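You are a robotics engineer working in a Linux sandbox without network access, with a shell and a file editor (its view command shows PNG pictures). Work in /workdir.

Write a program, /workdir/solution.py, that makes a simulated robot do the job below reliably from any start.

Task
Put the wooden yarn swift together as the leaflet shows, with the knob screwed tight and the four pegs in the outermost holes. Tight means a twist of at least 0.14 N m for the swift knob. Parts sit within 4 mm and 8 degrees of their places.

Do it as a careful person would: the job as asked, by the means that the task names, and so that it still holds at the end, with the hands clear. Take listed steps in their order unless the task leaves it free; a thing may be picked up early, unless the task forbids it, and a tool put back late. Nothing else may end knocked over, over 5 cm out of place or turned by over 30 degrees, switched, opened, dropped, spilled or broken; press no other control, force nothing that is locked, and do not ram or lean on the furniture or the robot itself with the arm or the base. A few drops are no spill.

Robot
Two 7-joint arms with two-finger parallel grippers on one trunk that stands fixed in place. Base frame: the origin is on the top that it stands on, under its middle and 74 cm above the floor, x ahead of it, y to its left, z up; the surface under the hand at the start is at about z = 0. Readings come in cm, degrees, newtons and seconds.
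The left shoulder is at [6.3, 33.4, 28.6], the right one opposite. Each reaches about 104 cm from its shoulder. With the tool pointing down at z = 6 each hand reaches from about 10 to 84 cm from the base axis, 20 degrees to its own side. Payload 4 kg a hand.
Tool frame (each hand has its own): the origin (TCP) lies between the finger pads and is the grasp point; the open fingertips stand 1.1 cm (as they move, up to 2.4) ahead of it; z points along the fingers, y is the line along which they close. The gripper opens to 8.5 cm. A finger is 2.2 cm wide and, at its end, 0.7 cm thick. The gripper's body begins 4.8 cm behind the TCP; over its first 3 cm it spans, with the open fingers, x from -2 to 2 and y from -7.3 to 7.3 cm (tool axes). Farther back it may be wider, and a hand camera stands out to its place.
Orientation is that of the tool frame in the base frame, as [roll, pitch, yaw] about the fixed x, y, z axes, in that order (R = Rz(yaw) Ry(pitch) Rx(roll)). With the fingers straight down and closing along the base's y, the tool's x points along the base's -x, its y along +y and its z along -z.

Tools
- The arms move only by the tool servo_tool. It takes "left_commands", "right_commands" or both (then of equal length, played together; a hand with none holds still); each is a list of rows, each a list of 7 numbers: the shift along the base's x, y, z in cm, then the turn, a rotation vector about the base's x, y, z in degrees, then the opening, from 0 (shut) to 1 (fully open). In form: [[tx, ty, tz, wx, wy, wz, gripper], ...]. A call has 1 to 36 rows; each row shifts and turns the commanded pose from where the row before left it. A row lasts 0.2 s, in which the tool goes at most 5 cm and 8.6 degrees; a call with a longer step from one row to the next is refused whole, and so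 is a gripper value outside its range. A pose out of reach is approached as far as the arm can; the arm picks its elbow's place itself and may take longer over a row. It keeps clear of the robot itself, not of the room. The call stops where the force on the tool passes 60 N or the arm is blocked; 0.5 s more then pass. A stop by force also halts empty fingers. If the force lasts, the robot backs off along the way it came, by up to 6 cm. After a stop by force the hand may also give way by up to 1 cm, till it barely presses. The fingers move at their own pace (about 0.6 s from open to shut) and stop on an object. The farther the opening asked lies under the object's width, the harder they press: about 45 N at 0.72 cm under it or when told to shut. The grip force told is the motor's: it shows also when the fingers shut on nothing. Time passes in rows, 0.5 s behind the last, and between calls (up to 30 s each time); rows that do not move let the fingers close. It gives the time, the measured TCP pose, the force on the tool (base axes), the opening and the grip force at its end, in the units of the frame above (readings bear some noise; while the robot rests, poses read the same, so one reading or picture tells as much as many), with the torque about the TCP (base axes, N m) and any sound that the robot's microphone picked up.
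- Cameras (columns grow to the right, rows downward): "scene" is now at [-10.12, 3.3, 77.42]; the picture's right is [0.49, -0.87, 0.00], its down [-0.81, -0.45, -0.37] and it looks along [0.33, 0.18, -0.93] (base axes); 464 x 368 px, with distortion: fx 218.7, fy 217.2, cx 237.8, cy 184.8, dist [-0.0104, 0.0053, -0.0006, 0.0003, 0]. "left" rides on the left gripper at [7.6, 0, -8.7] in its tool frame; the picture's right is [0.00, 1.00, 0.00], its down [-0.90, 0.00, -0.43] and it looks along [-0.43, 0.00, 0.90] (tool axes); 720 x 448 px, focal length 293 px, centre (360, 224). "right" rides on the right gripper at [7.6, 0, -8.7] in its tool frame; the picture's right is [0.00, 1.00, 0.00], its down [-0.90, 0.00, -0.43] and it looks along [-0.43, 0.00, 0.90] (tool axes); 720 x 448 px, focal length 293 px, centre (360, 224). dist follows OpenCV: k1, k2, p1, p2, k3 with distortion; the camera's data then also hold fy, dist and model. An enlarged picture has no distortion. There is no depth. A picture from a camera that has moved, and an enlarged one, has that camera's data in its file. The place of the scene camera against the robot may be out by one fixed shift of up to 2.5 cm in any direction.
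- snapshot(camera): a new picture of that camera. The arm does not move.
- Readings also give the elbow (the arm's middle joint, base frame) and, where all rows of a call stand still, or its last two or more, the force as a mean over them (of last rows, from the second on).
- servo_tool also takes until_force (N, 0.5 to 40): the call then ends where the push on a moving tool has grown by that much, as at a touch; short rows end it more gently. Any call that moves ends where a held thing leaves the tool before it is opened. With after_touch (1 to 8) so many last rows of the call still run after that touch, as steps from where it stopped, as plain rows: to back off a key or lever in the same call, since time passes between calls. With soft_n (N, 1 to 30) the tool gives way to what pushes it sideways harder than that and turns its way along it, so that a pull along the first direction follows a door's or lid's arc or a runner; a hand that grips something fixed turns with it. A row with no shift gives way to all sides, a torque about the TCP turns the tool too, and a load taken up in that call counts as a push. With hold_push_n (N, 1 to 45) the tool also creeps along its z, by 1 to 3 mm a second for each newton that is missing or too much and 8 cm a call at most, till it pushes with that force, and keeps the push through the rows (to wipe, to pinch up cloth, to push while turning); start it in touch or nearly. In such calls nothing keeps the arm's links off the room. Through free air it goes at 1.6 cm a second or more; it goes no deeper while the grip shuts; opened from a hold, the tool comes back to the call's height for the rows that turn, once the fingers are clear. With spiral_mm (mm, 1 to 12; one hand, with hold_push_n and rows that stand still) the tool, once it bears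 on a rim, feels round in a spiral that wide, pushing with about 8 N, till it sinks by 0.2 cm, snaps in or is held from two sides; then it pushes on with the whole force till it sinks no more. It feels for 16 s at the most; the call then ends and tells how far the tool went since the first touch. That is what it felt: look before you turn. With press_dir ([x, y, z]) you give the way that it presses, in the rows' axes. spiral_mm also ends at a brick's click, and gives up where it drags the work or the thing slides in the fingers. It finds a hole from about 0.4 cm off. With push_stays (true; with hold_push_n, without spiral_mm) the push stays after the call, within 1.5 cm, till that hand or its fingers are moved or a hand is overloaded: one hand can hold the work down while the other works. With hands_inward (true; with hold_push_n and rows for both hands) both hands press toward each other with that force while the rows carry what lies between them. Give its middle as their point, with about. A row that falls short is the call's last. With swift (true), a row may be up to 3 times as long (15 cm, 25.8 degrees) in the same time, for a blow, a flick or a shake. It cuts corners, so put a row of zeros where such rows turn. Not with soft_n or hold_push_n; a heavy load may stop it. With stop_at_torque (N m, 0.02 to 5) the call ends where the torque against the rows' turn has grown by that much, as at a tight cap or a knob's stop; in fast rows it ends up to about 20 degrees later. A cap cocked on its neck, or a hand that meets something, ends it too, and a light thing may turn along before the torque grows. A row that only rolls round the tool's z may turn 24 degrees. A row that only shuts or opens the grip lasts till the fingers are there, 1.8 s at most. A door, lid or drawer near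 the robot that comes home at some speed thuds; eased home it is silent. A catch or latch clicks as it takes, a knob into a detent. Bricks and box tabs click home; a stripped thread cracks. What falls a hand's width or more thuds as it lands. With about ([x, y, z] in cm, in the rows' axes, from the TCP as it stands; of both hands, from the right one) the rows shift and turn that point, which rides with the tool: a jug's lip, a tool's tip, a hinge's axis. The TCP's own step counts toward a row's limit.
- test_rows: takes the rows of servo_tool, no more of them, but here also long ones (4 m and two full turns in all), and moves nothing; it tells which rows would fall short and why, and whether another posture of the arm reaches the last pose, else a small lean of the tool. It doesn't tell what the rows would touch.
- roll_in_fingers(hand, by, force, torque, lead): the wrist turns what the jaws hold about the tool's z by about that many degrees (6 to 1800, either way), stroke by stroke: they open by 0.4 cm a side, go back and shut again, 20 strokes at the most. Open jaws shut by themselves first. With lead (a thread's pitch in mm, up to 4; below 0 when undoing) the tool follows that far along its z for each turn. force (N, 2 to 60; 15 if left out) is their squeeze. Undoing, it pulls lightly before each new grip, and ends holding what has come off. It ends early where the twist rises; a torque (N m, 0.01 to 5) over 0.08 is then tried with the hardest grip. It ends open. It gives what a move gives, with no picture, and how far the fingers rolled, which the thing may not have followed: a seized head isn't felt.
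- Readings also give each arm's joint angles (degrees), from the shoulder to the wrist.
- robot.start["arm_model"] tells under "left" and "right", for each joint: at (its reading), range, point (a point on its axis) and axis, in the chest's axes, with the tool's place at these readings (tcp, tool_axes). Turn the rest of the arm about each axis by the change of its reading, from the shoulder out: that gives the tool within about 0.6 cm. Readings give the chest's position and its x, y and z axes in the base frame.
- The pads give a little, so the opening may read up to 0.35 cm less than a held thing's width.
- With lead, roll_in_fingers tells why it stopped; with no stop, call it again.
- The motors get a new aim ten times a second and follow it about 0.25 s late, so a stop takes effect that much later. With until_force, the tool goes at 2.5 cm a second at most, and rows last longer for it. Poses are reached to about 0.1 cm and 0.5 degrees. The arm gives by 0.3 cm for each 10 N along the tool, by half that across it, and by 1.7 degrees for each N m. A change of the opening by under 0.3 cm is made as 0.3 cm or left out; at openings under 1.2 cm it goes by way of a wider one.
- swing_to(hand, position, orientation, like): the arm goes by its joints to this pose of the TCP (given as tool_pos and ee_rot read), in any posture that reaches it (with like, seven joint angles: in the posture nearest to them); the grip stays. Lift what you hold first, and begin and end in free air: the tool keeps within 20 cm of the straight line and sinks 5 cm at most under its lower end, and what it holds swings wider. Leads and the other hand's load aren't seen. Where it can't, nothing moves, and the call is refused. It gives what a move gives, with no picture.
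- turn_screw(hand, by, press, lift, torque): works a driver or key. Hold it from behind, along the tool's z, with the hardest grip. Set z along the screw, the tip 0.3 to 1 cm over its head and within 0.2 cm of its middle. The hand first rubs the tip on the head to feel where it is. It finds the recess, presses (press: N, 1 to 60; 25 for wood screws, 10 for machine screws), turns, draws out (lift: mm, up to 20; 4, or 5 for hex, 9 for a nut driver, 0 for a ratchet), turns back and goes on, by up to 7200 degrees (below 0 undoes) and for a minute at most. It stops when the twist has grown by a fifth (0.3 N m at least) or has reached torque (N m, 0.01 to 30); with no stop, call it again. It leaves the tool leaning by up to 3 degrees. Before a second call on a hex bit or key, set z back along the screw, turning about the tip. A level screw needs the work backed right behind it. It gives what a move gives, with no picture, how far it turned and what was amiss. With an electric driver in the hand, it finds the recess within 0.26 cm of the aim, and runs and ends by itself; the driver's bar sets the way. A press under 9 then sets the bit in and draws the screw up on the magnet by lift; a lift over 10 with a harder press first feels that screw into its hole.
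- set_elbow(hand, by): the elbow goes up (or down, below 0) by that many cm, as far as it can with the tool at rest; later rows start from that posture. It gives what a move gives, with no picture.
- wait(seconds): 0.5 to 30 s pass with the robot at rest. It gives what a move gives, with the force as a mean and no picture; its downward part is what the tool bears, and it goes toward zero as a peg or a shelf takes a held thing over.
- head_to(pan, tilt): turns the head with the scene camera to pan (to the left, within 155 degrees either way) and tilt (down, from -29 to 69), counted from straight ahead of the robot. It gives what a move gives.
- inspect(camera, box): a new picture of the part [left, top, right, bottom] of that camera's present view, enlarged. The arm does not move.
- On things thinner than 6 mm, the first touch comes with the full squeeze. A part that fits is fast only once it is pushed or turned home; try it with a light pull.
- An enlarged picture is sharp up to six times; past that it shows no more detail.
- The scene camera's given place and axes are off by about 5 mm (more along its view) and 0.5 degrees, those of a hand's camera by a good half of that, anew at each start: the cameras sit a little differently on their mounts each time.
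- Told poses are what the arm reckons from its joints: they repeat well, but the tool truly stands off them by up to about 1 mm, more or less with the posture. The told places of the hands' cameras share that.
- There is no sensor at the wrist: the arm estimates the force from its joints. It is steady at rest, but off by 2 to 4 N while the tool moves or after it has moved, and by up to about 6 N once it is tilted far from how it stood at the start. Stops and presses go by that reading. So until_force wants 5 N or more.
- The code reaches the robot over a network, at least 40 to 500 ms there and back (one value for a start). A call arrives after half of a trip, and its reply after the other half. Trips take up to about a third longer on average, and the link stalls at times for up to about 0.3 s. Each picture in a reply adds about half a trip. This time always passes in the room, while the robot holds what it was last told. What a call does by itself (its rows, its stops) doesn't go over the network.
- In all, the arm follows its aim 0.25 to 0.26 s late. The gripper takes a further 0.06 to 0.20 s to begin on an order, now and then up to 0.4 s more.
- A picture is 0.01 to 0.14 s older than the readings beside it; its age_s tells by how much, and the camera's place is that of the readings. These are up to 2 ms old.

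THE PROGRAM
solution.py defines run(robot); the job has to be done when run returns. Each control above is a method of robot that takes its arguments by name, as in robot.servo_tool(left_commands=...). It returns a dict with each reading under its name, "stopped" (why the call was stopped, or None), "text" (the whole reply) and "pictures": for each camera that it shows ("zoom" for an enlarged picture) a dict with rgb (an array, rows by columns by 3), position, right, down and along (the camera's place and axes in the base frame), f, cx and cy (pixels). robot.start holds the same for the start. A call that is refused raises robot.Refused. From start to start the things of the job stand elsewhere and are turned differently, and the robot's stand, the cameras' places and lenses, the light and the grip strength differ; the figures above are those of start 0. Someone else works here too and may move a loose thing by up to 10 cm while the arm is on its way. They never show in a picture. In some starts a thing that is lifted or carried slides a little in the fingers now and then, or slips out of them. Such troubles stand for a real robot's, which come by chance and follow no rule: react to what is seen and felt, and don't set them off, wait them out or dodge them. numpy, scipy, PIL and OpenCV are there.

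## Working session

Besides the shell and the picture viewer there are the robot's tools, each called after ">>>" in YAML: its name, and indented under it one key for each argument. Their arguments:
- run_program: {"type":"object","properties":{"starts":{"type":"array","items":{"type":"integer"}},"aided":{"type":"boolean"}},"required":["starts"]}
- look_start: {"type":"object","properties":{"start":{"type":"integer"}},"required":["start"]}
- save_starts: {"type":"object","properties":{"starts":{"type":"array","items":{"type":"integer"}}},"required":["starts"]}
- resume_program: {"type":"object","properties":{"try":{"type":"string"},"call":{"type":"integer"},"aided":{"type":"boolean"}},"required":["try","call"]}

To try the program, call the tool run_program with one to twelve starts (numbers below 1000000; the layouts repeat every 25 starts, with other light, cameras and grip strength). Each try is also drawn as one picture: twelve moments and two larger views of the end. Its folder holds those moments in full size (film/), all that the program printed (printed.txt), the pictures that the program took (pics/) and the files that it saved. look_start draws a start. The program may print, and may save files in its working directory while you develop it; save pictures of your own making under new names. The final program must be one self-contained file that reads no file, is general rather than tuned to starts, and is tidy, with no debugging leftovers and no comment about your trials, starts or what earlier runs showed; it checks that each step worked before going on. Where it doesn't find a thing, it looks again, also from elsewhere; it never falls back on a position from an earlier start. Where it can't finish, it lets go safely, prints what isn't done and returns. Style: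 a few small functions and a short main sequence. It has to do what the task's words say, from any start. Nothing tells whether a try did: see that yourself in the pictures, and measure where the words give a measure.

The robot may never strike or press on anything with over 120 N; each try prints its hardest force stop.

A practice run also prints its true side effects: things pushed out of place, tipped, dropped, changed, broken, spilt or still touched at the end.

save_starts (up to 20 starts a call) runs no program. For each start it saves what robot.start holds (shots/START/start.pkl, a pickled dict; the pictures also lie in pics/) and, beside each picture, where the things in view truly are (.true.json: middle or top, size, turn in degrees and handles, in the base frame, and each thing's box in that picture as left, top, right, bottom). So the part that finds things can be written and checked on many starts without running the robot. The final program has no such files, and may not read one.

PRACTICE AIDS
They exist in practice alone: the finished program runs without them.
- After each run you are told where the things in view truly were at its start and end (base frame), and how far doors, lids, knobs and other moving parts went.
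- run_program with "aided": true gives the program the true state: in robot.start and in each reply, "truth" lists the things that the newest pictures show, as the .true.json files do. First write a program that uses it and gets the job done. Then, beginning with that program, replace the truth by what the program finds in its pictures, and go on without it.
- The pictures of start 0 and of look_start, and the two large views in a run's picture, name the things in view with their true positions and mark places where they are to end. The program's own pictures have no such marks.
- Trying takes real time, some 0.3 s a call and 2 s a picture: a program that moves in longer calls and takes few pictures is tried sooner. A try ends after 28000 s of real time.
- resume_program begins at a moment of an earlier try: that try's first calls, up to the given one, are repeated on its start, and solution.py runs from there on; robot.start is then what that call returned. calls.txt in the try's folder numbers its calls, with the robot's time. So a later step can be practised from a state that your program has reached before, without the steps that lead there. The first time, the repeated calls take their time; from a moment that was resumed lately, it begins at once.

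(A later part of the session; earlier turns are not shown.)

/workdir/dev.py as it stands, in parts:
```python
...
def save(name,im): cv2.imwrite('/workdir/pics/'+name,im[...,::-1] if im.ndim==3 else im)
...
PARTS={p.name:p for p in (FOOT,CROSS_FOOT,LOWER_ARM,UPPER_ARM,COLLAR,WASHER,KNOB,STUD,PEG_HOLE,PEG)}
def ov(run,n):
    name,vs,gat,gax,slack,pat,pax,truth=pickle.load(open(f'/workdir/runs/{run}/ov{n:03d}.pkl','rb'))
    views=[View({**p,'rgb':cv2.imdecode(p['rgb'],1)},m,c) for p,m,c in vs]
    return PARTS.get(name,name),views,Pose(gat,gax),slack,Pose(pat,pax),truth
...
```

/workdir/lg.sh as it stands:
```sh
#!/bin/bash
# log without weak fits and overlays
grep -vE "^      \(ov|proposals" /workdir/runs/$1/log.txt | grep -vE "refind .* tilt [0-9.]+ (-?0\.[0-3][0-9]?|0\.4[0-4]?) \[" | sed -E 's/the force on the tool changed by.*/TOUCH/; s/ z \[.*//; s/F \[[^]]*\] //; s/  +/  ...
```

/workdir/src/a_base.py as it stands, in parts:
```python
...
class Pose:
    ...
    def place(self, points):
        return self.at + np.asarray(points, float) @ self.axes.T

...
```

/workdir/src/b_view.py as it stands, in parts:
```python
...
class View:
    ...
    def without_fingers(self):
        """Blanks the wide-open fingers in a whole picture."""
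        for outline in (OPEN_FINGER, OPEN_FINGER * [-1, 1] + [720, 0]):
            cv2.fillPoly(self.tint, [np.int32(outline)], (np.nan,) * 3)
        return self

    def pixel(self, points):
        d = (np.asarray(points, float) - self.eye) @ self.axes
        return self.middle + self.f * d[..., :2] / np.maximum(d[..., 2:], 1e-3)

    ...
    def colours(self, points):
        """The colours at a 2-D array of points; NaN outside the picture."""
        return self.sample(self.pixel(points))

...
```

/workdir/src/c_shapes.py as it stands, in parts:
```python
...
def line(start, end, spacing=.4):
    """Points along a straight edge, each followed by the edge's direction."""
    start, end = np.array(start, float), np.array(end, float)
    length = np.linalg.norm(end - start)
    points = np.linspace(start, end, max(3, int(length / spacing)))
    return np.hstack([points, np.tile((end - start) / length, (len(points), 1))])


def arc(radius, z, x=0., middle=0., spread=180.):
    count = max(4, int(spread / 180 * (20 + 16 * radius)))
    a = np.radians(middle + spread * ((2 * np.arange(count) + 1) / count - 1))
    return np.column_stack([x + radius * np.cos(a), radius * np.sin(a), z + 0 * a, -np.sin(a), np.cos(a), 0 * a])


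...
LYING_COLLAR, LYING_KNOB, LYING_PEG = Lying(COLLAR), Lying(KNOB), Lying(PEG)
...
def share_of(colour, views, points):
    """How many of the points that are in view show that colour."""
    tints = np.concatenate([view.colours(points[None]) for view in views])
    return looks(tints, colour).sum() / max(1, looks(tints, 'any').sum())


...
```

```bash
cd /workdir; cat > tl.sh <<'E'
#!/bin/bash
# terse log from a pattern on
./lg.sh $1 200 | sed -E 's/ q \[[^]]*\]//; s/ servo//; s/right hand would fall short: //; s/\| true /T/; s/ \[[-0-9. ]*\] T/ T/' | sed -n "/${2:-==}/,\$p" | grep -vE "swing|w 8\.[45]|refind peg .* 0\.[45][0-9]? ?\] yaw|confirmed|carry spare" | awk '/unreachable/{u++; if(u>2) next} !/unreachable/{if(u>2) print " (" u " unreachable)"; u=0} {print}' | cut -c1-${3:-130}
E
chmod +x tl.sh; ./tl.sh 043_start205 "== washer" | tail -14; echo ------; cat runs/043_start207/printed.txt; ./tl.sh 043_start207 "== knob" | tail -50
```

```text
 grip washer heading -255 lean 15 fitting_grips 0.5
 . r 583.1 [ 8.68 -5.4 12.77] w 6.23 
 . r 585.0 [ 8.7 -5.35 7.09] w 6.23 
 refind washer [ 8.9 -5.74 0.01] yaw 105.0 tilt 0.0 0.97 T[8.9, -5.7, 0.3] yaw -163.0 tilt 180
 . r 586.5 [ 8.83 -5.43 6.65] w 6.23 
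 . r 589.4 [ 8.82 -5.45 2.61] w 6.23 
 . r 590.6 [ 8.75 -5.33 3.15] w 0.0 stopped in row 1 (right hand): the force on the tool passed its limit at 60 N (the readings ar
TROUBLE right hand: stopped in row 1 (right hand): the force on the tool passed its limit at 60 N (the readings are from after the
 . r 591.7 [ 8.75 -5.33 3.13] w 1.79 
 . r 592.8 [ 8.73 -5.27 7.13] w 1.79 
 . r 600.8 [ 25.6 -24.48 21.42] w 1.79 
 . r 602.3 [ 27.08 -26.19 21.93] w 1.79 
NOT SEATED
 refind cross foot [18.06 15.38 0.01] yaw -0.1 tilt 0.0 0.67 [0.02 0.05 0.01] 
------
lower arm: left hand: the lower arm slipped out
knob: right hand: the knob slipped out
peg: right hand: the peg slipped out
peg: right hand: the peg slipped out
peg: right hand: out of reach
Stopped: right hand: out of reach. Not done: peg, peg, peg, peg
 . l 1007.4 [28.01 56.04 21.98] w 0.0 
NOT SEATED
 refind upper arm [17.55 15.62 4.9 ] yaw -1.7 tilt 0.0 0.76 T[17.7, 15.6, 5.8] yaw -91.0 tilt 0
== peg
 refind peg [ 24.26 -11.23 0. ] yaw 0.0 tilt 0.0 0.56 T[24.4, -11.3, 5.6] yaw -94.0 tilt 0
 refind peg [ 18.69 -10.88 0. ] yaw 0.0 tilt 0.0 0.52 T[18.9, -11.0, 5.6] yaw -94.0 tilt 0
 grip peg heading 30 lean 15 fitting_grips 0.5
 . r 1039.8 [ 19.06 -10.71 13.51] w 3.45 
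 . r 1041.0 [ 19.07 -10.75 12.99] w 3.45 
 . r 1043.6 [ 19.02 -10.69 9. ] w 3.45 
 . r 1044.8 [ 19.03 -10.72 9.01] w 1.6 
 . r 1046.1 [ 19.02 -10.72 11.57] w 1.6 
 . r 1051.8 [19.16 31.69 18.19] w 1.6 
 . r 1052.6 [19.24 31.7 16.71] w 1.6 
 refind peg [19.02 31.86 8.13] yaw -59.9 tilt 0.4 0.87 T[19.1, 31.8, 13.2] yaw 176.0 tilt 0
 refind peg hole [18.06 33.58 6.7 ] yaw -60.0 tilt 0.0 0.98 [-0. -0.03 0. ] 
 . r 1054.5 [18.07 33.24 16.17] w 1.6 
 . r 1055.3 [18.2 33.34 15.56] w 1.6 
 peg aim error [0.96 0.01]
 . r 1060.7 [18.04 33.3 14.96] w 1.6 
 peg depth 6.47 [-0.39 -0.24]
 . r 1062.5 [18.1 33.31 17.76] w 1.6 
 . r 1063.5 [19.16 31.56 17.24] w 1.6 
 refind peg [18.97 31.84 8.69] yaw -60.0 tilt 0.5 0.86 T[19.0, 31.8, 13.8] yaw 176.0 tilt 0
 refind peg hole [17.95 33.62 6.7 ] yaw -60.0 tilt 0.0 0.97 [-0.11 0.04 0. ] 
 . r 1065.2 [18.1 33.36 16.45] w 1.6 
 . r 1066.0 [17.94 33.41 15.68] w 1.6 
 peg aim error [-0.24 0.32]
 . r 1071.5 [17.97 33.39 15.57] w 1.6 
 peg depth 7.06 [0.06 0.12]
 . r 1073.3 [17.95 33.4 18.14] w 1.6 
 . r 1074.2 [18.91 31.62 17.46] w 1.6 
 refind peg [18.8 31.86 8.9 ] yaw -59.9 tilt 0.1 0.84 T[18.8, 31.8, 14.0] yaw 176.0 tilt 0
 refind peg hole [17.97 33.63 6.7 ] yaw -60.0 tilt 0.0 0.98 [0.02 0.01 0. ] 
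 . r 1076.1 [17.99 33.31 16.45] w 1.6 
 . r 1077.1 [18.04 33.34 15.69] w 1.6 
 peg aim error [0.01 0.71]
 . r 1082.5 [18.06 33.37 12.81] w 1.6 
 peg depth 4.32 [0.06 0.41]
 . r 1083.7 [18.07 33.3 13.57] w 1.6 
 . r 1085.0 [18.07 33.31 13.56] w 3.45 
 . r 1085.8 [18.07 33.31 13.56] w 3.45 ('right hand out of reach, approached as far as the arm can', 'row 1 (row 1: the arm would 
TROUBLE right hand: out of reach
 . r 1086.8 [18.07 33.31 13.56] w 5.25 
 . r 1087.6 [18.07 33.3 13.56] w 5.25 ('right hand out of reach, approached as far as the arm can', 'row 1 (row 1: the arm would m
 . l 1088.9 [28.03 55.94 22.03] w 0.0 
 . r 1090.6 [18.07 33.31 13.56] w 5.25 ('right hand out of reach, approached as far as the arm can', 'row 1 (row 1: the arm would 
 . r 1091.8 [18.07 33.31 13.56] w 7.05 
 . r 1092.7 [18.07 33.31 13.56] w 7.05 ('right hand out of reach, approached as far as the arm can', 'row 1 (row 1: the arm would 
 . l 1094.0 [27.99 55.98 22. ] w 0.0 
```

```bash
cd /workdir; tail -32 runs/043_start207/log.txt | grep -v "(ov" | cut -c1-460 | sed -E 's/F \[[^]]*\] //' | grep -v refind | head -18; echo; grep -h " r servo" runs/04[03]_*/log.txt runs/039*/log.txt | awk '{ if ($0 ~ /\[ ?1[678]\.[0-9]* +3[34]\.[0-9]* +1[23]\./) print }' | grep "w 3\.[34]" | sed -E 's/F \[[^]]*\] //' | cut -c1-130
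```

```text
      . r servo 1065.2 [18.1  33.36 16.45] q [ 62.  53. -33.  58.  19.  62.  33.] w 1.6 
      . r servo 1066.0 [17.94 33.41 15.68] q [ 62.  53. -33.  59.  19.  61.  33.] w 1.6 
   peg aim error [-0.24  0.32]
      . r servo 1071.5 [17.97 33.39 15.57] q [ 62.  53. -33.  59.  19.  61.  33.] w 1.6 
   peg depth 7.06 [0.06 0.12]
      . r servo 1073.3 [17.95 33.4  18.14] q [ 62.  52. -33.  57.  18.  65.  33.] w 1.6 
      . r servo 1074.2 [18.91 31.62 17.46] q [ 59.  50. -34.  62.  18.  62.  34.] w 1.6 
      . r servo 1076.1 [17.99 33.31 16.45] q [ 61.  53. -33.  59.  18.  62.  33.] w 1.6 
      . r servo 1077.1 [18.04 33.34 15.69] q [ 61.  53. -33.  60.  19.  61.  33.] w 1.6 
   peg aim error [0.01 0.71]
      . r servo 1082.5 [18.06 33.37 12.81] q [ 61.  55. -32.  61.  19.  58.  33.] w 1.6 
   peg depth 4.32 [0.06 0.41]
      . r servo 1083.7 [18.07 33.3  13.57] q [ 61.  55. -32.  61.  19.  59.  33.] w 1.6 
      . r servo 1085.0 [18.07 33.31 13.56] q [ 61.  55. -32.  61.  19.  59.  33.] w 3.45 
      . r servo 1085.8 [18.07 33.31 13.56] q [ 61.  55. -32.  61.  19.  59.  33.] w 3.45  ('right hand out of reach, approached as far as the arm can', 'row 1 (row 1: the arm would meet the other arm; short by 1.3 cm and 0.0 degrees)')
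TROUBLE right hand: out of reach
      . r servo 1086.8 [18.07 33.31 13.56] q [ 61.  55. -32.  61.  19.  59.  33.] w 5.25 
      . r servo 1087.6 [18.07 33.3  13.56] q [ 61.  55. -32.  61.  19.  59.  33.] w 5.25  ('right hand out of reach, approached as far as the arm can', 'row 1 (row 1: the arm would meet the other arm; short by 1.3 cm and 0.0 degrees)')

      . r servo 626.4 [18.98 33.18 13.7 ] q [ 60.  55. -33.  60.  19.  60.  34.] w 3.43 
      . r servo 671.1 [18.45 33.01 13.53] q [ 60.  54. -33.  62.  20.  57.  32.] w 3.35 
      . r servo 986.2 [18.83 33.54 13.52] q [ 61.  55. -33.  60.  20.  59.  34.] w 3.43 
      . r servo 1090.9 [18.19 33.27 13.43] q [ 60.  55. -33.  62.  19.  58.  33.] w 3.31 
      . r servo 809.4 [18.56 33.42 13.57] q [ 61.  55. -33.  60.  19.  59.  33.] w 3.32 
      . r servo 1085.0 [18.07 33.31 13.56] q [ 61.  55. -32.  61.  19.  59.  33.] w 3.45 
      . r servo 1085.8 [18.07 33.31 13.56] q [ 61.  55. -32.  61.  19.  59.  33.] w 3.45  ('right hand out of reach, approached as
      . r servo 1093.7 [18.65 33.2  13.69] q [ 60.  54. -33.  62.  19.  58.  33.] w 3.35 
      . r servo 651.2 [18.59 33.14 13.46] q [ 60.  54. -32.  62.  19.  58.  34.] w 3.37 
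```

```bash
cd /workdir; grep -n "out of reach" runs/043_start207/log.txt | sed -E 's/F \[[^]]*\] //; s/right hand out of reach, approached as far as the arm can//' | cut -c1-400; grep " l s" runs/043_start207/log.txt | tail -4 | cut -c1-120;  grep " l s" runs/043_start200/log.txt | tail -2 | cut -c1-120; tail -12 runs/043_start207/calls.txt | cut -c1-200; grep -h "other arm" runs/0[34]*/log.txt | cut -c1-150 | head -20
```

```text
641:      . r servo 1085.8 [18.07 33.31 13.56] q [ 61.  55. -32.  61.  19.  59.  33.] w 3.45  ('', 'row 1 (row 1: the arm would meet the other arm; short by 1.3 cm and 0.0 degrees)')
642:TROUBLE right hand: out of reach
644:      . r servo 1087.6 [18.07 33.3  13.56] q [ 61.  55. -32.  61.  19.  59.  33.] w 5.25  ('', 'row 1 (row 1: the arm would meet the other arm; short by 1.3 cm and 0.0 degrees)')
647:      . r servo 1090.6 [18.07 33.31 13.56] q [ 61.  55. -32.  61.  19.  59.  33.] w 5.25  ('', 'row 1 (row 1: the arm would meet the other arm; short by 3.5 cm and 0.0 degrees)')
649:      . r servo 1092.7 [18.07 33.31 13.56] q [ 61.  55. -32.  61.  19.  59.  33.] w 7.05  ('', 'row 1 (row 1: the arm would meet the other arm; short by 1.3 cm and 0.0 degrees)')
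      . l servo 1088.9 [28.03 55.94 22.03] q [-81.  39. -66.  98.  31.  90. 161.] F [0.3 1.8 0.3] w 0.0 
      . l swing 1089.8 [28.   55.97 22.  ] q [-81.  40. -67.  98.  31.  90. 160.] F [1.6 2.  0. ] w 0.0 
      . l servo 1094.0 [27.99 55.98 22.  ] q [-81.  39. -66.  98.  31.  90. 162.] F [1.5 0.5 0.3] w 0.0 
      . l swing 1094.9 [27.97 55.99 21.97] q [-81.  39. -67.  98.  31.  90. 161.] F [1.1 0.3 0.6] w 0.0 
      . l servo 866.3 [27.96 55.99 21.91] q [-82.  40. -68.  98.  32.  90. 160.] F [ 0.5 -1.2 -1.2] w 0.0 
      . l swing 867.4 [27.97 56.01 22.03] q [-82.  40. -68.  98.  32.  90. 160.] F [ 0.5 -1.5 -1.7] w 0.0 
469 1085.8 s servo_tool
470 1086.8 s servo_tool
471 1087.6 s servo_tool
472 1087.7 s test_rows
473 1088.9 s servo_tool
474 1089.8 s swing_to
475 1090.6 s servo_tool
476 1091.8 s servo_tool
477 1092.7 s servo_tool
478 1092.8 s test_rows
479 1094.0 s servo_tool
480 1094.9 s swing_to
      . r servo 602.5 [15.35 29.01 23.08] q [ 55.  53. -47.  52.  17.  79.  72.] F [-3.  -1.7 -1.8] w 8.51  ('right hand out of reach, approached as f
      . r servo 751.2 [15.38 29.   23.12] q [ 55.  53. -47.  52.  17.  79.  72.] F [-1.7 -1.   0.8] w 8.51  ('right hand out of reach, approached as f
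      . r servo 900.0 [15.34 29.   22.97] q [ 55.  54. -47.  52.  17.  79.  72.] F [-1.  -0.7 -2.3] w 8.51  ('right hand out of reach, approached as f
      . r servo 1052.7 [15.47 28.86 22.94] q [ 54.  54. -47.  53.  17.  79.  72.] F [-2.  -0.8 -1.3] w 8.51  ('right hand out of reach, approached as 
      . r servo 1085.8 [18.07 33.31 13.56] q [ 61.  55. -32.  61.  19.  59.  33.] F [-0.6  0.6 -2.7] w 3.45  ('right hand out of reach, approached as 
      . r servo 1087.6 [18.07 33.3  13.56] q [ 61.  55. -32.  61.  19.  59.  33.] F [-0.6  0.7 -2.7] w 5.25  ('right hand out of reach, approached as 
      . r servo 1090.6 [18.07 33.31 13.56] q [ 61.  55. -32.  61.  19.  59.  33.] F [-0.7  0.8 -2.6] w 5.25  ('right hand out of reach, approached as 
      . r servo 1092.7 [18.07 33.31 13.56] q [ 61.  55. -32.  61.  19.  59.  33.] F [-0.7  0.7 -2.7] w 7.05  ('right hand out of reach, approached as 
```

View /workdir/runs/043_start207/film.png

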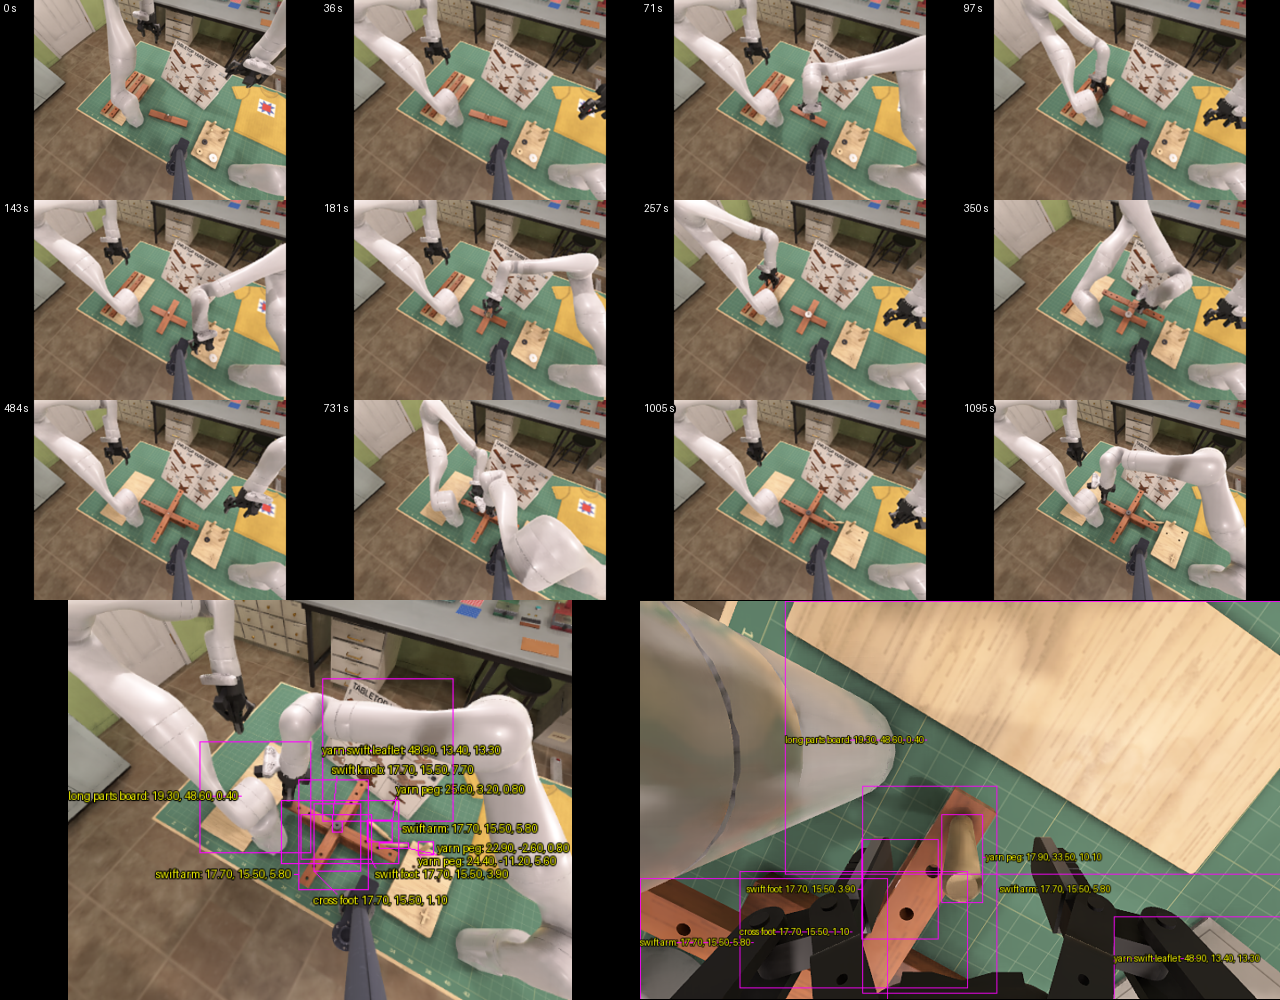

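```bash
cd /workdir; cat runs/043_start204/printed.txt; ./tl.sh 043_start204 "== knob" 150 | grep -v "^ \. l" | head -100
```

```text
collar: right hand: the collar slipped out
knob: right hand: the knob slipped out
knob: the grip shut on nothing
knob: the grip shut on nothing
knob: the grip shut on nothing
knob: it does not get tight
Stopped: the knob is not in its place. Not done: knob, peg, peg, peg, peg
== knob
 refind knob [ 15.15 -10.82 2.1 ] yaw -0.0 tilt 0.0 0.83 T[15.1, -10.7, 3.0] yaw -87.0 tilt 0
 brass 0.0
 grip knob heading 10 lean 0 fitting_grips 0.5
 . r 433.7 [ 15.19 -10.83 9.38] w 4.81 
 refind knob [ 15.16 -10.79 2.1 ] yaw 10.0 tilt 0.0 0.79 T[15.1, -10.7, 3.0] yaw -87.0 tilt 0
 . r 435.1 [ 15.12 -10.88 8.82] w 4.81 
 . r 438.0 [ 15.14 -10.82 4.88] w 4.81 
 . r 439.3 [ 15.16 -10.83 4.86] w 3.08 
 DROPPING knob
 . r 443.6 [23.9 -0.1 15.46] w 0.0 
TROUBLE right hand: the knob slipped out
 . r 446.3 [ 26.91 -26. 22.05] w 0.0 
NOT SEATED
 refind upper arm [18.2 15.41 4.91] yaw 0.3 tilt 0.0 0.71 T[18.2, 15.5, 5.8] yaw -90.0 tilt 0
== knob
 refind knob [32.7 4.52 -0. ] yaw -0.0 tilt 0.0 0.58 T[32.8, 4.7, 0.9] yaw -55.0 tilt 180
 refind knob [32.34 4.24 0.8 ] yaw 0.0 tilt 0.0 0.49 T[32.8, 4.7, 0.9] yaw -55.0 tilt 180
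 refind knob [32.77 4.52 -0.15] yaw 0.0 tilt 0.1 0.58 T[32.8, 4.7, 0.9] yaw -55.0 tilt 180
 brass 0.0
 grip knob heading 10 lean 0 fitting_grips 0.5
 . r 486.7 [32.67 4.5 7.18] w 4.84 
 refind knob [32.66 4.58 -0. ] yaw 10.0 tilt 0.0 0.66 T[32.8, 4.7, 0.9] yaw -55.0 tilt 180
 . r 488.1 [32.67 4.53 6.68] w 4.84 
 . r 490.8 [32.68 4.59 2.77] w 4.84 
 . r 492.1 [32.7 4.54 2.76] w 3.04 
 . r 495.2 [19.51 16.78 13.75] w 3.04 
 . r 496.2 [19.43 16.68 12.04] w 3.04 
 refind knob [19.56 16.72 8.8 ] yaw 44.9 tilt 0.6 0.62 T[19.5, 16.8, 10.2] yaw -21.0 tilt 180
 refind stud [18.22 15.48 -0. ] yaw 45.0 tilt 0.0 0.86 [ 0.02 0.07 -0. ] 
 . r 497.9 [18.15 15.39 12.03] w 3.04 
 . r 498.8 [18.03 15.33 11.41] w 3.04 
 . r 503.1 [18.09 15.32 9.94] w 3.04 
 knob touch [18.19 15.45 6.73]
 . r roll_ 575.0 [18.25 15.23 9.83] w 4.64 
 . r roll_ 635.0 [18.28 15.08 9.85] w 4.55 
 . r roll_ 694.1 [18.3 15.06 9.99] w 4.55 
 . r roll_ 753.4 [18.37 15.19 10.51] w 1.8 the grip shut on nothing
 roll 540.0 the grip shut on nothing
 . r 755.3 [18.35 15.19 16.49] w 4.81 
 . r 761.4 [18.36 15.2 20.48] w 4.81 
TROUBLE the grip shut on nothing
 . r 772.1 [ 26.95 -25.95 21.99] w 4.81 
 refind knob [18.43 15.1 6.62] yaw -89.7 tilt 0.0 0.7 T[18.4, 15.2, 7.6] yaw 177.0 tilt 180
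 refind upper arm [18.47 15.09 4.99] yaw -5.1 tilt 0.0 0.67 T[18.4, 15.2, 5.8] yaw -94.0 tilt 0
 proud -0.26 tilt 0.0
NOT SEATED
 refind upper arm [18.48 15.09 4.91] yaw -5.1 tilt 0.0 0.65 T[18.4, 15.2, 5.8] yaw -94.0 tilt 0
== knob
 . r 804.7 [18.42 15.19 12.94] w 4.81 
 . r 807.0 [18.43 15.07 9.29] w 4.81 
 . r roll_ 878.2 [18.37 15.02 9.3 ] w 4.52 
 . r roll_ 938.2 [18.34 14.91 9.51] w 4.52 
 . r roll_ 997.8 [18.38 14.78 9.69] w 4.52 
 . r roll_ 1057.5 [18.44 14.91 9.86] w 4.52 
 . r roll_ 1117.4 [18.38 14.81 10.09] w 4.52 
 . r roll_ 1167.3 [18.51 14.83 10.43] w 1.93 the grip shut on nothing
 roll 350.0 the grip shut on nothing
 . r 1169.2 [18.57 14.84 16.45] w 4.81 
 . r 1175.4 [18.52 14.82 20.5 ] w 4.81 
TROUBLE the grip shut on nothing
 . r 1185.8 [ 27.02 -26.09 21.97] w 4.81 
 refind knob [18.65 14.67 6.64] yaw -95.1 tilt 0.0 0.78 T[18.6, 14.8, 7.6] yaw -150.0 tilt 180
 refind upper arm [18.64 14.74 4.94] yaw -15.7 tilt 0.0 0.7 T[18.6, 14.8, 5.8] yaw -105.0 tilt 0
 proud -0.21 tilt 0.0
NOT SEATED
 refind upper arm [18.73 14.71 4.9 ] yaw -15.6 tilt 0.0 0.69 T[18.6, 14.8, 5.8] yaw -105.0 tilt 0
== knob
 . r 1218.1 [18.6 14.72 12.97] w 4.81 
 . r 1220.4 [18.65 14.65 9.31] w 4.81 
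 . r roll_ 1292.0 [18.66 14.7 9.37] w 4.52 
 . r roll_ 1351.7 [18.65 14.71 9.41] w 4.52 
 . r roll_ 1411.0 [18.6 14.65 9.59] w 4.52 
 . r roll_ 1470.7 [18.67 14.6 9.86] w 4.52 
 . r roll_ 1530.4 [18.64 14.63 10.03] w 4.52 
 . r roll_ 1562.3 [18.69 14.73 10.44] w 1.84 the grip shut on nothing
 roll 180.0 the grip shut on nothing
 . r 1564.3 [18.72 14.7 16.46] w 4.75 
 . r 1570.5 [18.66 14.69 20.4 ] w 4.75 
TROUBLE the grip shut on nothing
 . r 1581.2 [ 27.05 -25.97 21.97] w 4.75 
 refind knob [18.77 14.71 6.58] yaw -105.6 tilt 0.0 0.76 T[18.7, 14.8, 7.6] yaw 46.0 tilt 180
 refind upper arm [18.82 14.72 4.9 ] yaw -19.4 tilt 0.0 0.69 T[18.8, 14.8, 5.8] yaw -109.0 tilt 0
 proud -0.22 tilt 0.0
NOT SEATED
 refind upper arm [18.82 14.73 4.9 ] yaw -19.4 tilt 0.0 0.69 T[18.8, 14.8, 5.8] yaw -109.0 tilt 0
== knob
 . r 1614.4 [18.72 14.76 12.86] w 4.84 
 . r 1616.7 [18.79 14.68 9.26] w 4.84 
 . r roll_ 1688.4 [18.89 14.66 9.32] w 4.55 
 . r roll_ 1748.1 [18.86 14.63 9.47] w 4.68 
 . r roll_ 1807.5 [18.96 14.52 9.53] w 4.64 
 . r roll_ 1867.2 [18.93 14.35 9.58] w 4.52 
 . r roll_ 1926.8 [19.17 14.54 9.65] w 4.52 
 . r roll_ 1986.5 [19.05 14.44 9.88] w 4.52 
 roll 720.0 
 . r 1988.4 [19.07 14.38 15.84] w 4.81 
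 . r 1994.8 [19.11 14.48 19.89] w 4.81 
TROUBLE it does not get tight
 . r 2013.1 [ 27. -26.06 21.97] w 4.81 
```

```bash
cd /workdir; grep -n -A1 "refind knob \[32\." runs/043_start204/log.txt | cut -c1-120; grep -n -A1 "refind knob \[19.56" runs/043_start204/log.txt | cut -c1-100;  for r in runs/043*; do echo $r $(grep -B2 "brass" $r/log.txt | grep -E "brass|refind" | sed -E 's/.*refind ([a-z ]*) \[.*tilt ([0-9]+) z.*/\1 T\2/; s/ +brass (....).*/b=\1;/' | tr '\n' ' ' | cut -c1-300); done
```

```text
401:   refind knob [32.7   4.52 -0.  ] yaw -0.0 tilt 0.0 0.58 [ 0.08 -0.38 -0.  ] | true [32.8, 4.7, 0.9] yaw -55.0 tilt
402-      (ov071)
403:   refind knob [32.34  4.24  0.8 ] yaw 0.0 tilt 0.0 0.49 [-0.04 -0.25 -0.  ] | true [32.8, 4.7, 0.9] yaw -55.0 tilt 
404-      (ov072)
--
409:   refind knob [32.77  4.52 -0.15] yaw 0.0 tilt 0.1 0.58 [ 0.08 -0.   -0.15] | true [32.8, 4.7, 0.9] yaw -55.0 tilt 
410-      (ov075)
--
423:   refind knob [32.66  4.58 -0.  ] yaw 10.0 tilt 0.0 0.66 [-0.03  0.05 -0.  ] | true [32.8, 4.7, 0.9] yaw -55.0 tilt
424-      (ov080)
430:   refind knob [19.56 16.72  8.8 ] yaw 44.9 tilt 0.6 0.62 [ 0.13  0.16 -0.45] | true [19.5, 16.8
431-      (ov081)
runs/043_start200 knob T0 brass 0.0 knob T0 brass 0.0
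runs/043_start201 knob T0 brass 0.0 knob T0 brass 0.0
runs/043_start202 knob T0 brass 0.0 knob T180 b=0.76; upturned knob T180 brass 1.0 knob T0 brass 0.0
runs/043_start203 knob T0 brass 0.0 knob T0 brass 0.0
runs/043_start204 knob T0 brass 0.0 knob T180 brass 0.0
runs/043_start205
runs/043_start206 knob T0 brass 0.0 knob T180 b=0.50; upturned knob T180 b=0.53; knob T90 brass 0.0
runs/043_start207 knob T0 brass 0.0 knob T0 brass 0.0
runs/043_start208 knob T0 brass 0.0 knob T0 brass 0.0
runs/043_start209 knob T0 brass 0.0 knob T0 brass 0.0 knob T0 brass 0.0 upturned knob T0 brass 0.0 knob T0 brass 0.0 knob T0 brass 0.0 knob T0 brass 0.0 knob T0 brass 0.0 upturned knob T0 brass 0.0 knob T0 brass 0.0 knob T0 brass 0.0 knob T0 bras
runs/043_start210 knob T0 brass 0.0 knob T0 brass 0.0
runs/043_start212
```

```bash
cd /workdir; cat > e.py <<'E'
from dev import *
ims=[]
for run,n in (('043_start204',71),('043_start204',80)):
    part,views,g,s,p,t=ov(run,n)
    for v in views:
        c=v.pixel(p.place([0,0,1.])).astype(int); r=35 if n==71 else 70
        im=np.ascontiguousarray(v.picture['rgb'])
        for q in v.pixel(p.place(arc(.7,1.8)[::3,:3])): im[int(q[1]),int(q[0])]=(0,255,255)
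        crop=im[max(0,c[1]-r):c[1]+r,max(0,c[0]-r):c[0]+r]
        if crop.size: ims.append(cv2.resize(crop,(280,280),interpolation=cv2.INTER_CUBIC))
        print(np.nanmedian(v.colours(p.place(arc(.7,1.8)[:,:3])[None])[0],0))
save('k204.png',np.hstack(ims))
E
python3 e.py
```

```text
[-0.85 -0.04  0.18]
[ 0.58 -0.09  0.01]
[ 0.53 -0.1   0.31]
```

View /workdir/pics/k204.png

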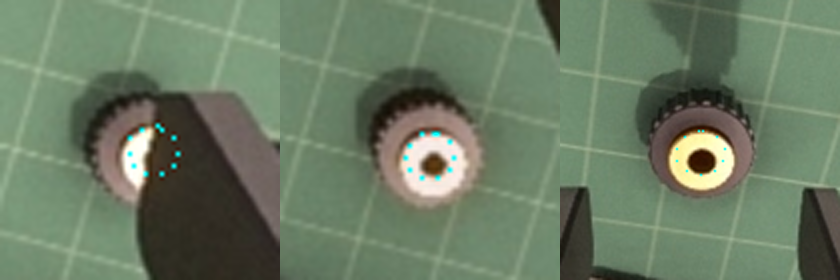

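```bash
cd /workdir; cat > e.py <<'E'
from dev import *
import re
for f in sorted(glob.glob('runs/04[0-3]*/log.txt')):
    run=f.split('/')[1]; L=open(f).read().split('\n'); out=[]
    for i,l in enumerate(L):
        m=re.match(r'   refind (knob|upturned knob) \[.*tilt [0-9.]+ (0\.\d+) .*tilt (\d+) z',l)
        if m and float(m[2])>.45:
            n=int(L[i+1].strip()[3:6]); part,views,g,s,p,t=ov(run,n)
            if len(views)<2 or p.at[2]>6: continue
            views=[v.without_fingers() for v in views]
            def med(r,z): return np.nanmedian(np.concatenate([v.colours(p.place(arc(r,z)[:,:3])[None])[0] for v in views]),0)
            d=med(.7,1.8)-med(1.25,1.55)
            out.append('%s%s %.2f'%(m[1][0],m[3],np.linalg.norm(d)))
    print(run,' | '.join(out[:14]))
E
python3 e.py 2>/dev/null
```

```text
040_start104 
040_start105 
040_start106 
040_start107 
040_start108 
040_start109 
040_start110 
040_start111 
040_start112 
040_start125 
040_start126 
040_start127 
041_start110 
042_start110 k0 0.02
043_start200 k0 0.02 | k0 0.02 | k0 0.02 | k0 0.02
043_start201 k0 0.02 | k0 0.02 | k0 0.03 | k0 0.02
043_start202 k0 0.02 | k180 0.97 | k180 0.99 | k180 1.04 | u180 1.10 | u180 1.02 | u180 0.72 | u180 1.10 | k0 0.01 | k0 0.02 | k0 0.01
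043_start203 k0 0.01 | k0 0.01 | k0 0.02 | k0 0.01
043_start204 k0 0.01 | k180 0.51 | k180 0.52 | k180 0.49
043_start205 
043_start206 k0 0.04 | k180 0.66 | k180 0.74 | k180 0.79 | u180 0.94 | u180 0.84 | u180 0.54 | u180 0.88 | u180 0.93 | k90 0.25 | k90 0.24
043_start207 k0 0.04 | k0 0.01 | k0 0.02 | k0 0.01
043_start208 k0 0.02 | k0 0.01 | k0 0.03 | k0 0.01
043_start209 k0 0.02 | k0 0.02 | k0 0.00 | k0 0.05 | k0 0.05 | k0 0.06 | k0 0.05 | u0 0.04 | u0 0.06 | k0 0.01 | k0 0.02 | k0 0.01 | k0 0.01 | k0 0.01
043_start210 k0 0.01 | k0 0.01 | k0 0.04 | k0 0.01
043_start212 
```

```bash
cd /workdir; cat runs/043_start206/printed.txt; ./tl.sh 043_start206 "== knob" 150 | grep -v "^ \. l" | sed -n '10,75p'
```

```text
lower arm: left hand: the lower arm slipped out
knob: right hand: the knob slipped out
knob: the knob did not lie the right way up
knob: no knob is seen where it can be gripped
knob: no knob is seen where it can be gripped
knob: the knob is not where it was expected
Stopped: the knob is not in its place. Not done: knob, peg, peg, peg, peg
 . r 440.4 [ 14.62 -12.74 6.9 ] w 3.0 
 DROPPING knob
 . r 445.4 [32.34 0.56 8.33] w 0.0 ('heard', 'thud')
TROUBLE right hand: the knob slipped out
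 . r 446.4 [32.34 0.56 8.33] w 1.81 
 . r 447.5 [32.37 0.55 12.42] w 1.81 
 . r 450.3 [ 26.91 -26.01 22. ] w 1.81 
NOT SEATED
 refind upper arm [18.27 15.43 4.91] yaw -0.0 tilt 0.0 0.67 T[18.2, 15.5, 5.8] yaw -90.0 tilt 0
== knob
 refind knob [34.53 -9.14 0. ] yaw -0.0 tilt 0.0 0.51 T[34.9, -9.1, 0.9] yaw 140.0 tilt 180
 refind knob [34.33 -9.11 0.8 ] yaw 0.0 tilt 0.0 0.52 T[34.9, -9.1, 0.9] yaw 140.0 tilt 180
 refind knob [34.54 -9.13 0.51] yaw -0.0 tilt 2.1 0.55 T[34.9, -9.1, 0.9] yaw 140.0 tilt 180
 brass 0.5053763440860215
 refind upturned knob [34.97 -9.13 -0. ] yaw -0.0 tilt 0.0 0.66 T[34.9, -9.1, 0.9] yaw 140.0 tilt 180
 refind upturned knob [34.6 -9.12 1. ] yaw 0.0 tilt 0.0 0.64 T[34.9, -9.1, 0.9] yaw 140.0 tilt 180
 refind upturned knob [34.05 -9.11 2.1 ] yaw 0.0 tilt 0.0 0.55 T[34.9, -9.1, 0.9] yaw 140.0 tilt 180
 refind upturned knob [34.83 -9.13 0.19] yaw -0.0 tilt 4.7 0.72 T[34.9, -9.1, 0.9] yaw 140.0 tilt 180
 brass 0.5376344086021505
 grip upturned knob heading -60 lean 60 fitting_grips 0.5
 . r 493.3 [ 35.44 -10.22 6.97] w 4.81 
 refind upturned knob [34.84 -9.24 0.33] yaw -59.8 tilt 5.6 0.71 T[34.9, -9.1, 0.9] yaw 140.0 tilt 180
 refind upturned knob [34.84 -9.24 0.33] yaw -59.8 tilt 5.6 0.74 T[34.9, -9.1, 0.9] yaw 140.0 tilt 180
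 . r 495.8 [ 35.34 -10.08 6.65] w 4.81 
 . r 498.4 [ 35.44 -10.07 2.67] w 4.81 
 . r 499.6 [ 35.4 -10.1 2.65] w 3.0 
 . r 502.4 [32.31 -0.57 7.32] w 3.0 
 . r 505.6 [31.45 2.07 6.65] w 3.0 
 . r 508.8 [31.46 2.13 3.38] w 3.0 stopped in row 13 (right hand): TOUCH
 . r 510.6 [31.47 2.25 3.45] w 4.81 
 . r 511.6 [31.46 2.22 7.48] w 4.81 
TROUBLE the knob did not lie the right way up
 . r 512.8 [31.45 2.25 7.46] w 6.59 
 . r 514.0 [31.51 2.2 11.45] w 6.59 
 . r 518.5 [ 27.01 -26.09 21.88] w 6.59 
NOT SEATED
 refind upper arm [18.05 15.42 4.91] yaw 0.0 tilt 0.0 0.66 T[18.2, 15.5, 5.8] yaw -90.0 tilt 0
== knob
 refind fallen knob [31.47 0.71 0.97] yaw 107.7 tilt 0.5 0.46 T[31.7, 1.6, 1.5] yaw -162.0 tilt 90
 refind fallen knob [31.8 1.01 -0. ] yaw 107.5 tilt 0.0 0.49 T[31.7, 1.6, 1.5] yaw -162.0 tilt 90
 refind fallen knob [31.47 0.68 1. ] yaw 107.2 tilt 0.0 0.45 T[31.7, 1.6, 1.5] yaw -162.0 tilt 90
 refind fallen knob [31.66 1.59 -0. ] yaw -72.7 tilt 0.0 0.5 T[31.7, 1.6, 1.5] yaw -162.0 tilt 90
 refind fallen knob [31.69 1.65 -0.08] yaw -71.9 tilt 1.8 0.48 T[31.7, 1.6, 1.5] yaw -162.0 tilt 90
 refind fallen knob [31.63 1.72 0.13] yaw -69.6 tilt 2.1 0.5 T[31.7, 1.6, 1.5] yaw -162.0 tilt 90
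TROUBLE no knob is seen where it can be gripped
NOT SEATED
 refind upper arm [18.04 15.43 4.91] yaw 0.0 tilt 0.0 0.66 T[18.2, 15.5, 5.8] yaw -90.0 tilt 0
== knob
 refind knob [31.25 1.26 -0.01] yaw 0.0 tilt 0.6 0.45 T[31.7, 1.6, 1.5] yaw -162.0 tilt 90
 refind fallen knob [31.61 1.64 0. ] yaw -70.4 tilt 0.0 0.51 T[31.7, 1.6, 1.5] yaw -162.0 tilt 90
 refind fallen knob [31.73 1.74 -0.02] yaw -69.8 tilt 1.3 0.52 T[31.7, 1.6, 1.5] yaw -162.0 tilt 90
TROUBLE no knob is seen where it can be gripped
NOT SEATED
 refind upper arm [18.07 15.45 4.91] yaw -0.1 tilt 0.0 0.69 T[18.2, 15.5, 5.8] yaw -90.0 tilt 0
== knob
 refind knob [31.27 1.27 -0. ] yaw 0.0 tilt 0.0 0.47 T[31.7, 1.6, 1.5] yaw -162.0 tilt 90
 refind knob [31.26 1.27 -0.02] yaw -0.0 tilt 1.0 0.46 T[31.7, 1.6, 1.5] yaw -162.0 tilt 90
 brass 0.0
 grip knob heading 10 lean 0 fitting_grips 0.5
 . r 806.8 [31.26 1.27 7.17] w 4.81 
TROUBLE the knob is not where it was expected
 . r 808.4 [31.27 1.26 7.19] w 6.59 
 . r 809.5 [31.31 1.28 11.25] w 6.59 
 . r 812.4 [ 26.94 -26.01 22. ] w 6.59 
NOT SEATED
 refind upper arm [18.23 15.4 4.91] yaw 0.1 tilt 0.0 0.67 T[18.2, 15.5, 5.8] yaw -90.0 tilt 0
```

```bash
cd /workdir; cat > e.py <<'E'
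from dev import *
import re
PARTS['fallen knob']=LYING_KNOB
ims=[]
for f in sorted(glob.glob('runs/0*/log.txt')):
    run=f.split('/')[1]; L=open(f).read().split('\n'); out=[]
    for i,l in enumerate(L):
        m=re.match(r'   refind (fallen knob) \[.*yaw (\S+) tilt [0-9.]+ (0\.\d+) .*yaw (\S+) tilt (\d+) z',l)
        if m and float(m[3])>.38:
            try: n=int(L[i+1].strip()[3:6]); part,views,g,s,p,t=ov(run,n)
            except Exception as e: continue
            views=[v.without_fingers() for v in views]
            fr=p@LYING_KNOB.frame
            def med(pts): return np.nanmedian(np.concatenate([v.colours(pts[None])[0] for v in views]),0)
            hub=p.place(line([-.7,-.6,2.3],[-.7,.6,2.3],.1)[:,:3]); body=p.place(line([.25,-.6,2.9],[.25,.6,2.9],.1)[:,:3])
            print(run,n,m[2],m[3],'T',m[4],m[5],'brass %.2f'%share_of('brass',views,fr.place(arc(.8,.1)[:,:3])),med(hub),med(body),med(fr.place(arc(.8,.1)[:,:3])))
            if run=='043_start206' and len(ims)<8 and abs(float(m[2])+72)<1.5:
              for v in views:
                c=v.pixel(p.place([0,0,1.5])).astype(int); r=30
                im=np.ascontiguousarray(v.picture['rgb'])
                crop=im[max(0,c[1]-r):c[1]+r,max(0,c[0]-r):c[0]+r]
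                if crop.size: ims.append(cv2.resize(crop,(200,200),interpolation=cv2.INTER_CUBIC))
save('k204.png',np.hstack(ims[:6]))
E
python3 e.py 2>/dev/null
```

```text
041_start110 6 -175.1 0.59 T -86.0 90 brass 0.00 [-0.    0.01  0.19] [-0.33  0.   -0.02] [-0.04  0.35  0.28]
041_start110 7 4.8 0.62 T -86.0 90 brass 0.69 [-0.19  0.24  0.71] [-0.29 -0.   -0.02] [-0.44  0.35  0.69]
041_start110 8 4.6 0.61 T -86.0 90 brass 0.64 [-0.19  0.24  0.72] [-0.34  0.   -0.01] [-0.48  0.32  0.68]
041_start110 17 -75.3 0.41 T -86.0 90 brass 0.00 [ 0.74 -0.02  0.06] [-0.28 -0.26  0.17] [ 0.71 -0.01  0.06]
041_start110 18 104.6 0.4 T -86.0 90 brass 0.00 [-0.23 -0.31  0.18] [-0.26 -0.11  0.14] [-0.22 -0.33  0.18]
041_start110 19 -75.4 0.46 T -86.0 90 brass 0.00 [ 0.72 -0.02  0.06] [-0.19 -0.13  0.15] [ 0.71 -0.01  0.06]
041_start110 26 4.7 0.73 T -86.0 90 brass 0.86 [-0.38  0.25  0.82] [-0.46 -0.01 -0.02] [-0.47  0.34  0.83]
041_start110 27 4.7 0.86 T -86.0 90 brass 0.94 [-0.5   0.24  0.89] [-0.61 -0.01 -0.02] [-0.48  0.3   0.87]
042_start110 31 104.7 0.42 T -166.0 90 brass 0.00 [-0.22 -0.33  0.17] [-0.32 -0.24  0.11] [-0.19 -0.32  0.17]
042_start110 32 104.8 0.45 T -166.0 90 brass 0.00 [-0.23 -0.32  0.17] [-0.3  -0.22  0.11] [-0.19 -0.33  0.17]
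042_start110 33 104.6 0.41 T -166.0 90 brass 0.00 [-0.25 -0.32  0.17] [-0.32 -0.15  0.12] [-0.18 -0.33  0.17]
042_start110 34 -75.5 0.44 T -166.0 90 brass 0.00 [ 0.67 -0.01  0.05] [-0.3  -0.21  0.11] [ 0.66 -0.01  0.05]
042_start110 35 104.5 0.45 T -166.0 90 brass 0.00 [-0.19 -0.32  0.17] [-0.3  -0.3   0.15] [-0.18 -0.33  0.17]
042_start110 69 -94.5 0.4 T -166.0 90 brass 0.00 [ 0.03 -0.01 -0.  ] [-0.05 -0.05 -0.14] [-0.28 -0.04 -0.1 ]
042_start110 70 85.4 0.39 T -166.0 90 brass 0.00 [-0.52 -0.05 -0.11] [-0.04 -0.04 -0.14] [-0.58 -0.05 -0.1 ]
042_start110 71 -94.4 0.41 T -166.0 90 brass 0.00 [0.04 0.01 0.  ] [-0.04 -0.05 -0.14] [-0.28 -0.04 -0.11]
042_start110 77 90.4 0.42 T -166.0 90 brass 0.00 [-0.58 -0.05 -0.1 ] [-0.06 -0.05 -0.13] [-0.62 -0.06 -0.09]
043_start202 97 120.7 0.54 T -150.0 90 brass 0.00 [-0.46 -0.3   0.16] [-0.34  0.   -0.  ] [-0.41 -0.33  0.15]
043_start202 98 120.2 0.41 T -150.0 90 brass 0.00 [-0.49 -0.31  0.16] [-0.37  0.   -0.01] [-0.37 -0.33  0.16]
043_start202 100 -59.1 0.62 T -150.0 90 brass 0.05 [0.06 0.04 0.42] [-0.38  0.   -0.  ] [-0.17  0.04  0.42]
043_start202 101 -59.3 0.63 T -150.0 90 brass 0.05 [0.07 0.03 0.4 ] [-0.36 -0.01 -0.01] [-0.19  0.03  0.41]
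043_start202 150 -60.1 0.52 T -150.0 90 brass 0.18 [-0.24  0.15  0.63] [-0.52 -0.   -0.03] [-0.5  -0.03  0.51]
043_start202 151 -59.4 0.5 T -150.0 90 brass 0.14 [-0.23  0.15  0.62] [-0.52  0.   -0.03] [-0.49 -0.05  0.47]
043_start202 163 -60.4 0.67 T -150.0 90 brass 0.28 [-0.04  0.18  0.7 ] [-0.46  0.   -0.01] [-0.39  0.08  0.4 ]
043_start206 107 109.8 0.4 T -162.0 90 brass 0.00 [-0.6  -0.33  0.16] [-0.2  -0.01 -0.02] [-0.36 -0.33  0.17]
043_start206 108 107.7 0.46 T -162.0 90 brass 0.00 [-0.58 -0.34  0.17] [-0.19 -0.01 -0.02] [-0.36 -0.33  0.17]
043_start206 113 107.5 0.49 T -162.0 90 brass 0.00 [-0.56 -0.33  0.16] [-0.18 -0.   -0.02] [-0.37 -0.34  0.16]
043_start206 114 107.2 0.45 T -162.0 90 brass 0.00 [-0.57 -0.34  0.17] [-0.19 -0.01 -0.02] [-0.35 -0.33  0.16]
043_start206 116 -72.7 0.5 T -162.0 90 brass 0.00 [0.22 0.04 0.38] [-0.19  0.   -0.02] [-0.1   0.03  0.33]
043_start206 117 -71.9 0.48 T -162.0 90 brass 0.00 [0.24 0.05 0.37] [-0.19 -0.   -0.02] [-0.09  0.04  0.34]
043_start206 163 -69.9 0.44 T -162.0 90 brass 0.07 [-0.12  0.14  0.54] [-0.53  0.02 -0.  ] [-0.45 -0.04  0.42]
043_start206 164 -69.6 0.5 T -162.0 90 brass 0.06 [-0.11  0.11  0.54] [-0.53  0.02 -0.01] [-0.38 -0.09  0.38]
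043_start206 211 -65.1 0.41 T -162.0 90 brass 0.02 [-0.06 -0.01  0.36] [-0.29 -0.   -0.  ] [-0.13 -0.05  0.34]
043_start206 212 -64.2 0.44 T -162.0 90 brass 0.02 [-0.01  0.    0.36] [-0.3  -0.01 -0.01] [-0.13 -0.05  0.33]
043_start206 255 -70.4 0.51 T -162.0 90 brass 0.02 [-0.14  0.12  0.53] [-0.5   0.01 -0.  ] [-0.47 -0.04  0.42]
043_start206 258 106.3 0.41 T -162.0 90 brass 0.00 [-0.14 -0.34  0.15] [-0.49  0.01 -0.01] [-0.2  -0.33  0.16]
043_start206 259 -69.8 0.52 T -162.0 90 brass 0.02 [-0.17  0.11  0.51] [-0.5   0.01 -0.01] [-0.4  -0.07  0.38]
043_start210 84 97.1 0.41 T 40.0 90 brass 0.00 [-0.21 -0.31  0.17] [-0.35 -0.12  0.14] [-0.23 -0.34  0.18]
043_start210 100 127.2 0.76 T 40.0 90 brass 0.00 [-0.76 -0.04  0.24] [-0.72  0.02 -0.01] [-0.69 -0.01  0.04]
043_start210 101 125.1 0.54 T 40.0 90 brass 0.00 [-0.77 -0.04  0.06] [-0.69 -0.   -0.  ] [-0.74 -0.    0.02]
043_start210 102 122.4 0.42 T 40.0 90 brass 0.00 [-0.63 -0.11  0.07] [-0.86 -0.04  0.02] [-0.66 -0.03  0.02]
043_start210 103 -51.9 0.59 T 40.0 90 brass 0.00 [-1.41 -0.26  0.13] [-0.71  0.01 -0.01] [-1.21 -0.28  0.16]
043_start210 104 129.5 0.77 T 40.0 90 brass 0.00 [-0.7  -0.04  0.22] [-0.71  0.01 -0.01] [-0.68 -0.01  0.04]
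043_start210 130 -159.9 0.45 T 40.0 90 brass 0.00 [ 0.18 -0.04  0.02] [ 0.1  -0.04  0.03] [ 0.16 -0.05  0.03]
043_start210 134 128.7 0.59 T 40.0 90 brass 0.14 [-0.12  0.08  0.42] [-0.49 -0.    0.  ] [-0.7   0.01  0.39]
043_start210 135 130.0 0.6 T 40.0 90 brass 0.11 [-0.17  0.08  0.42] [-0.5  0.   0. ] [-0.65  0.02  0.4 ]
043_start210 137 125.9 0.73 T 40.0 90 brass 0.22 [-0.68  0.26  0.88] [-0.91  0.03  0.01] [-0.58 -0.14  0.68]
043_start210 138 -55.7 0.69 T -146.0 90 brass 0.31 [0.23 0.14 0.64] [-0.56 -0.   -0.  ] [-0.45  0.08  0.45]
```

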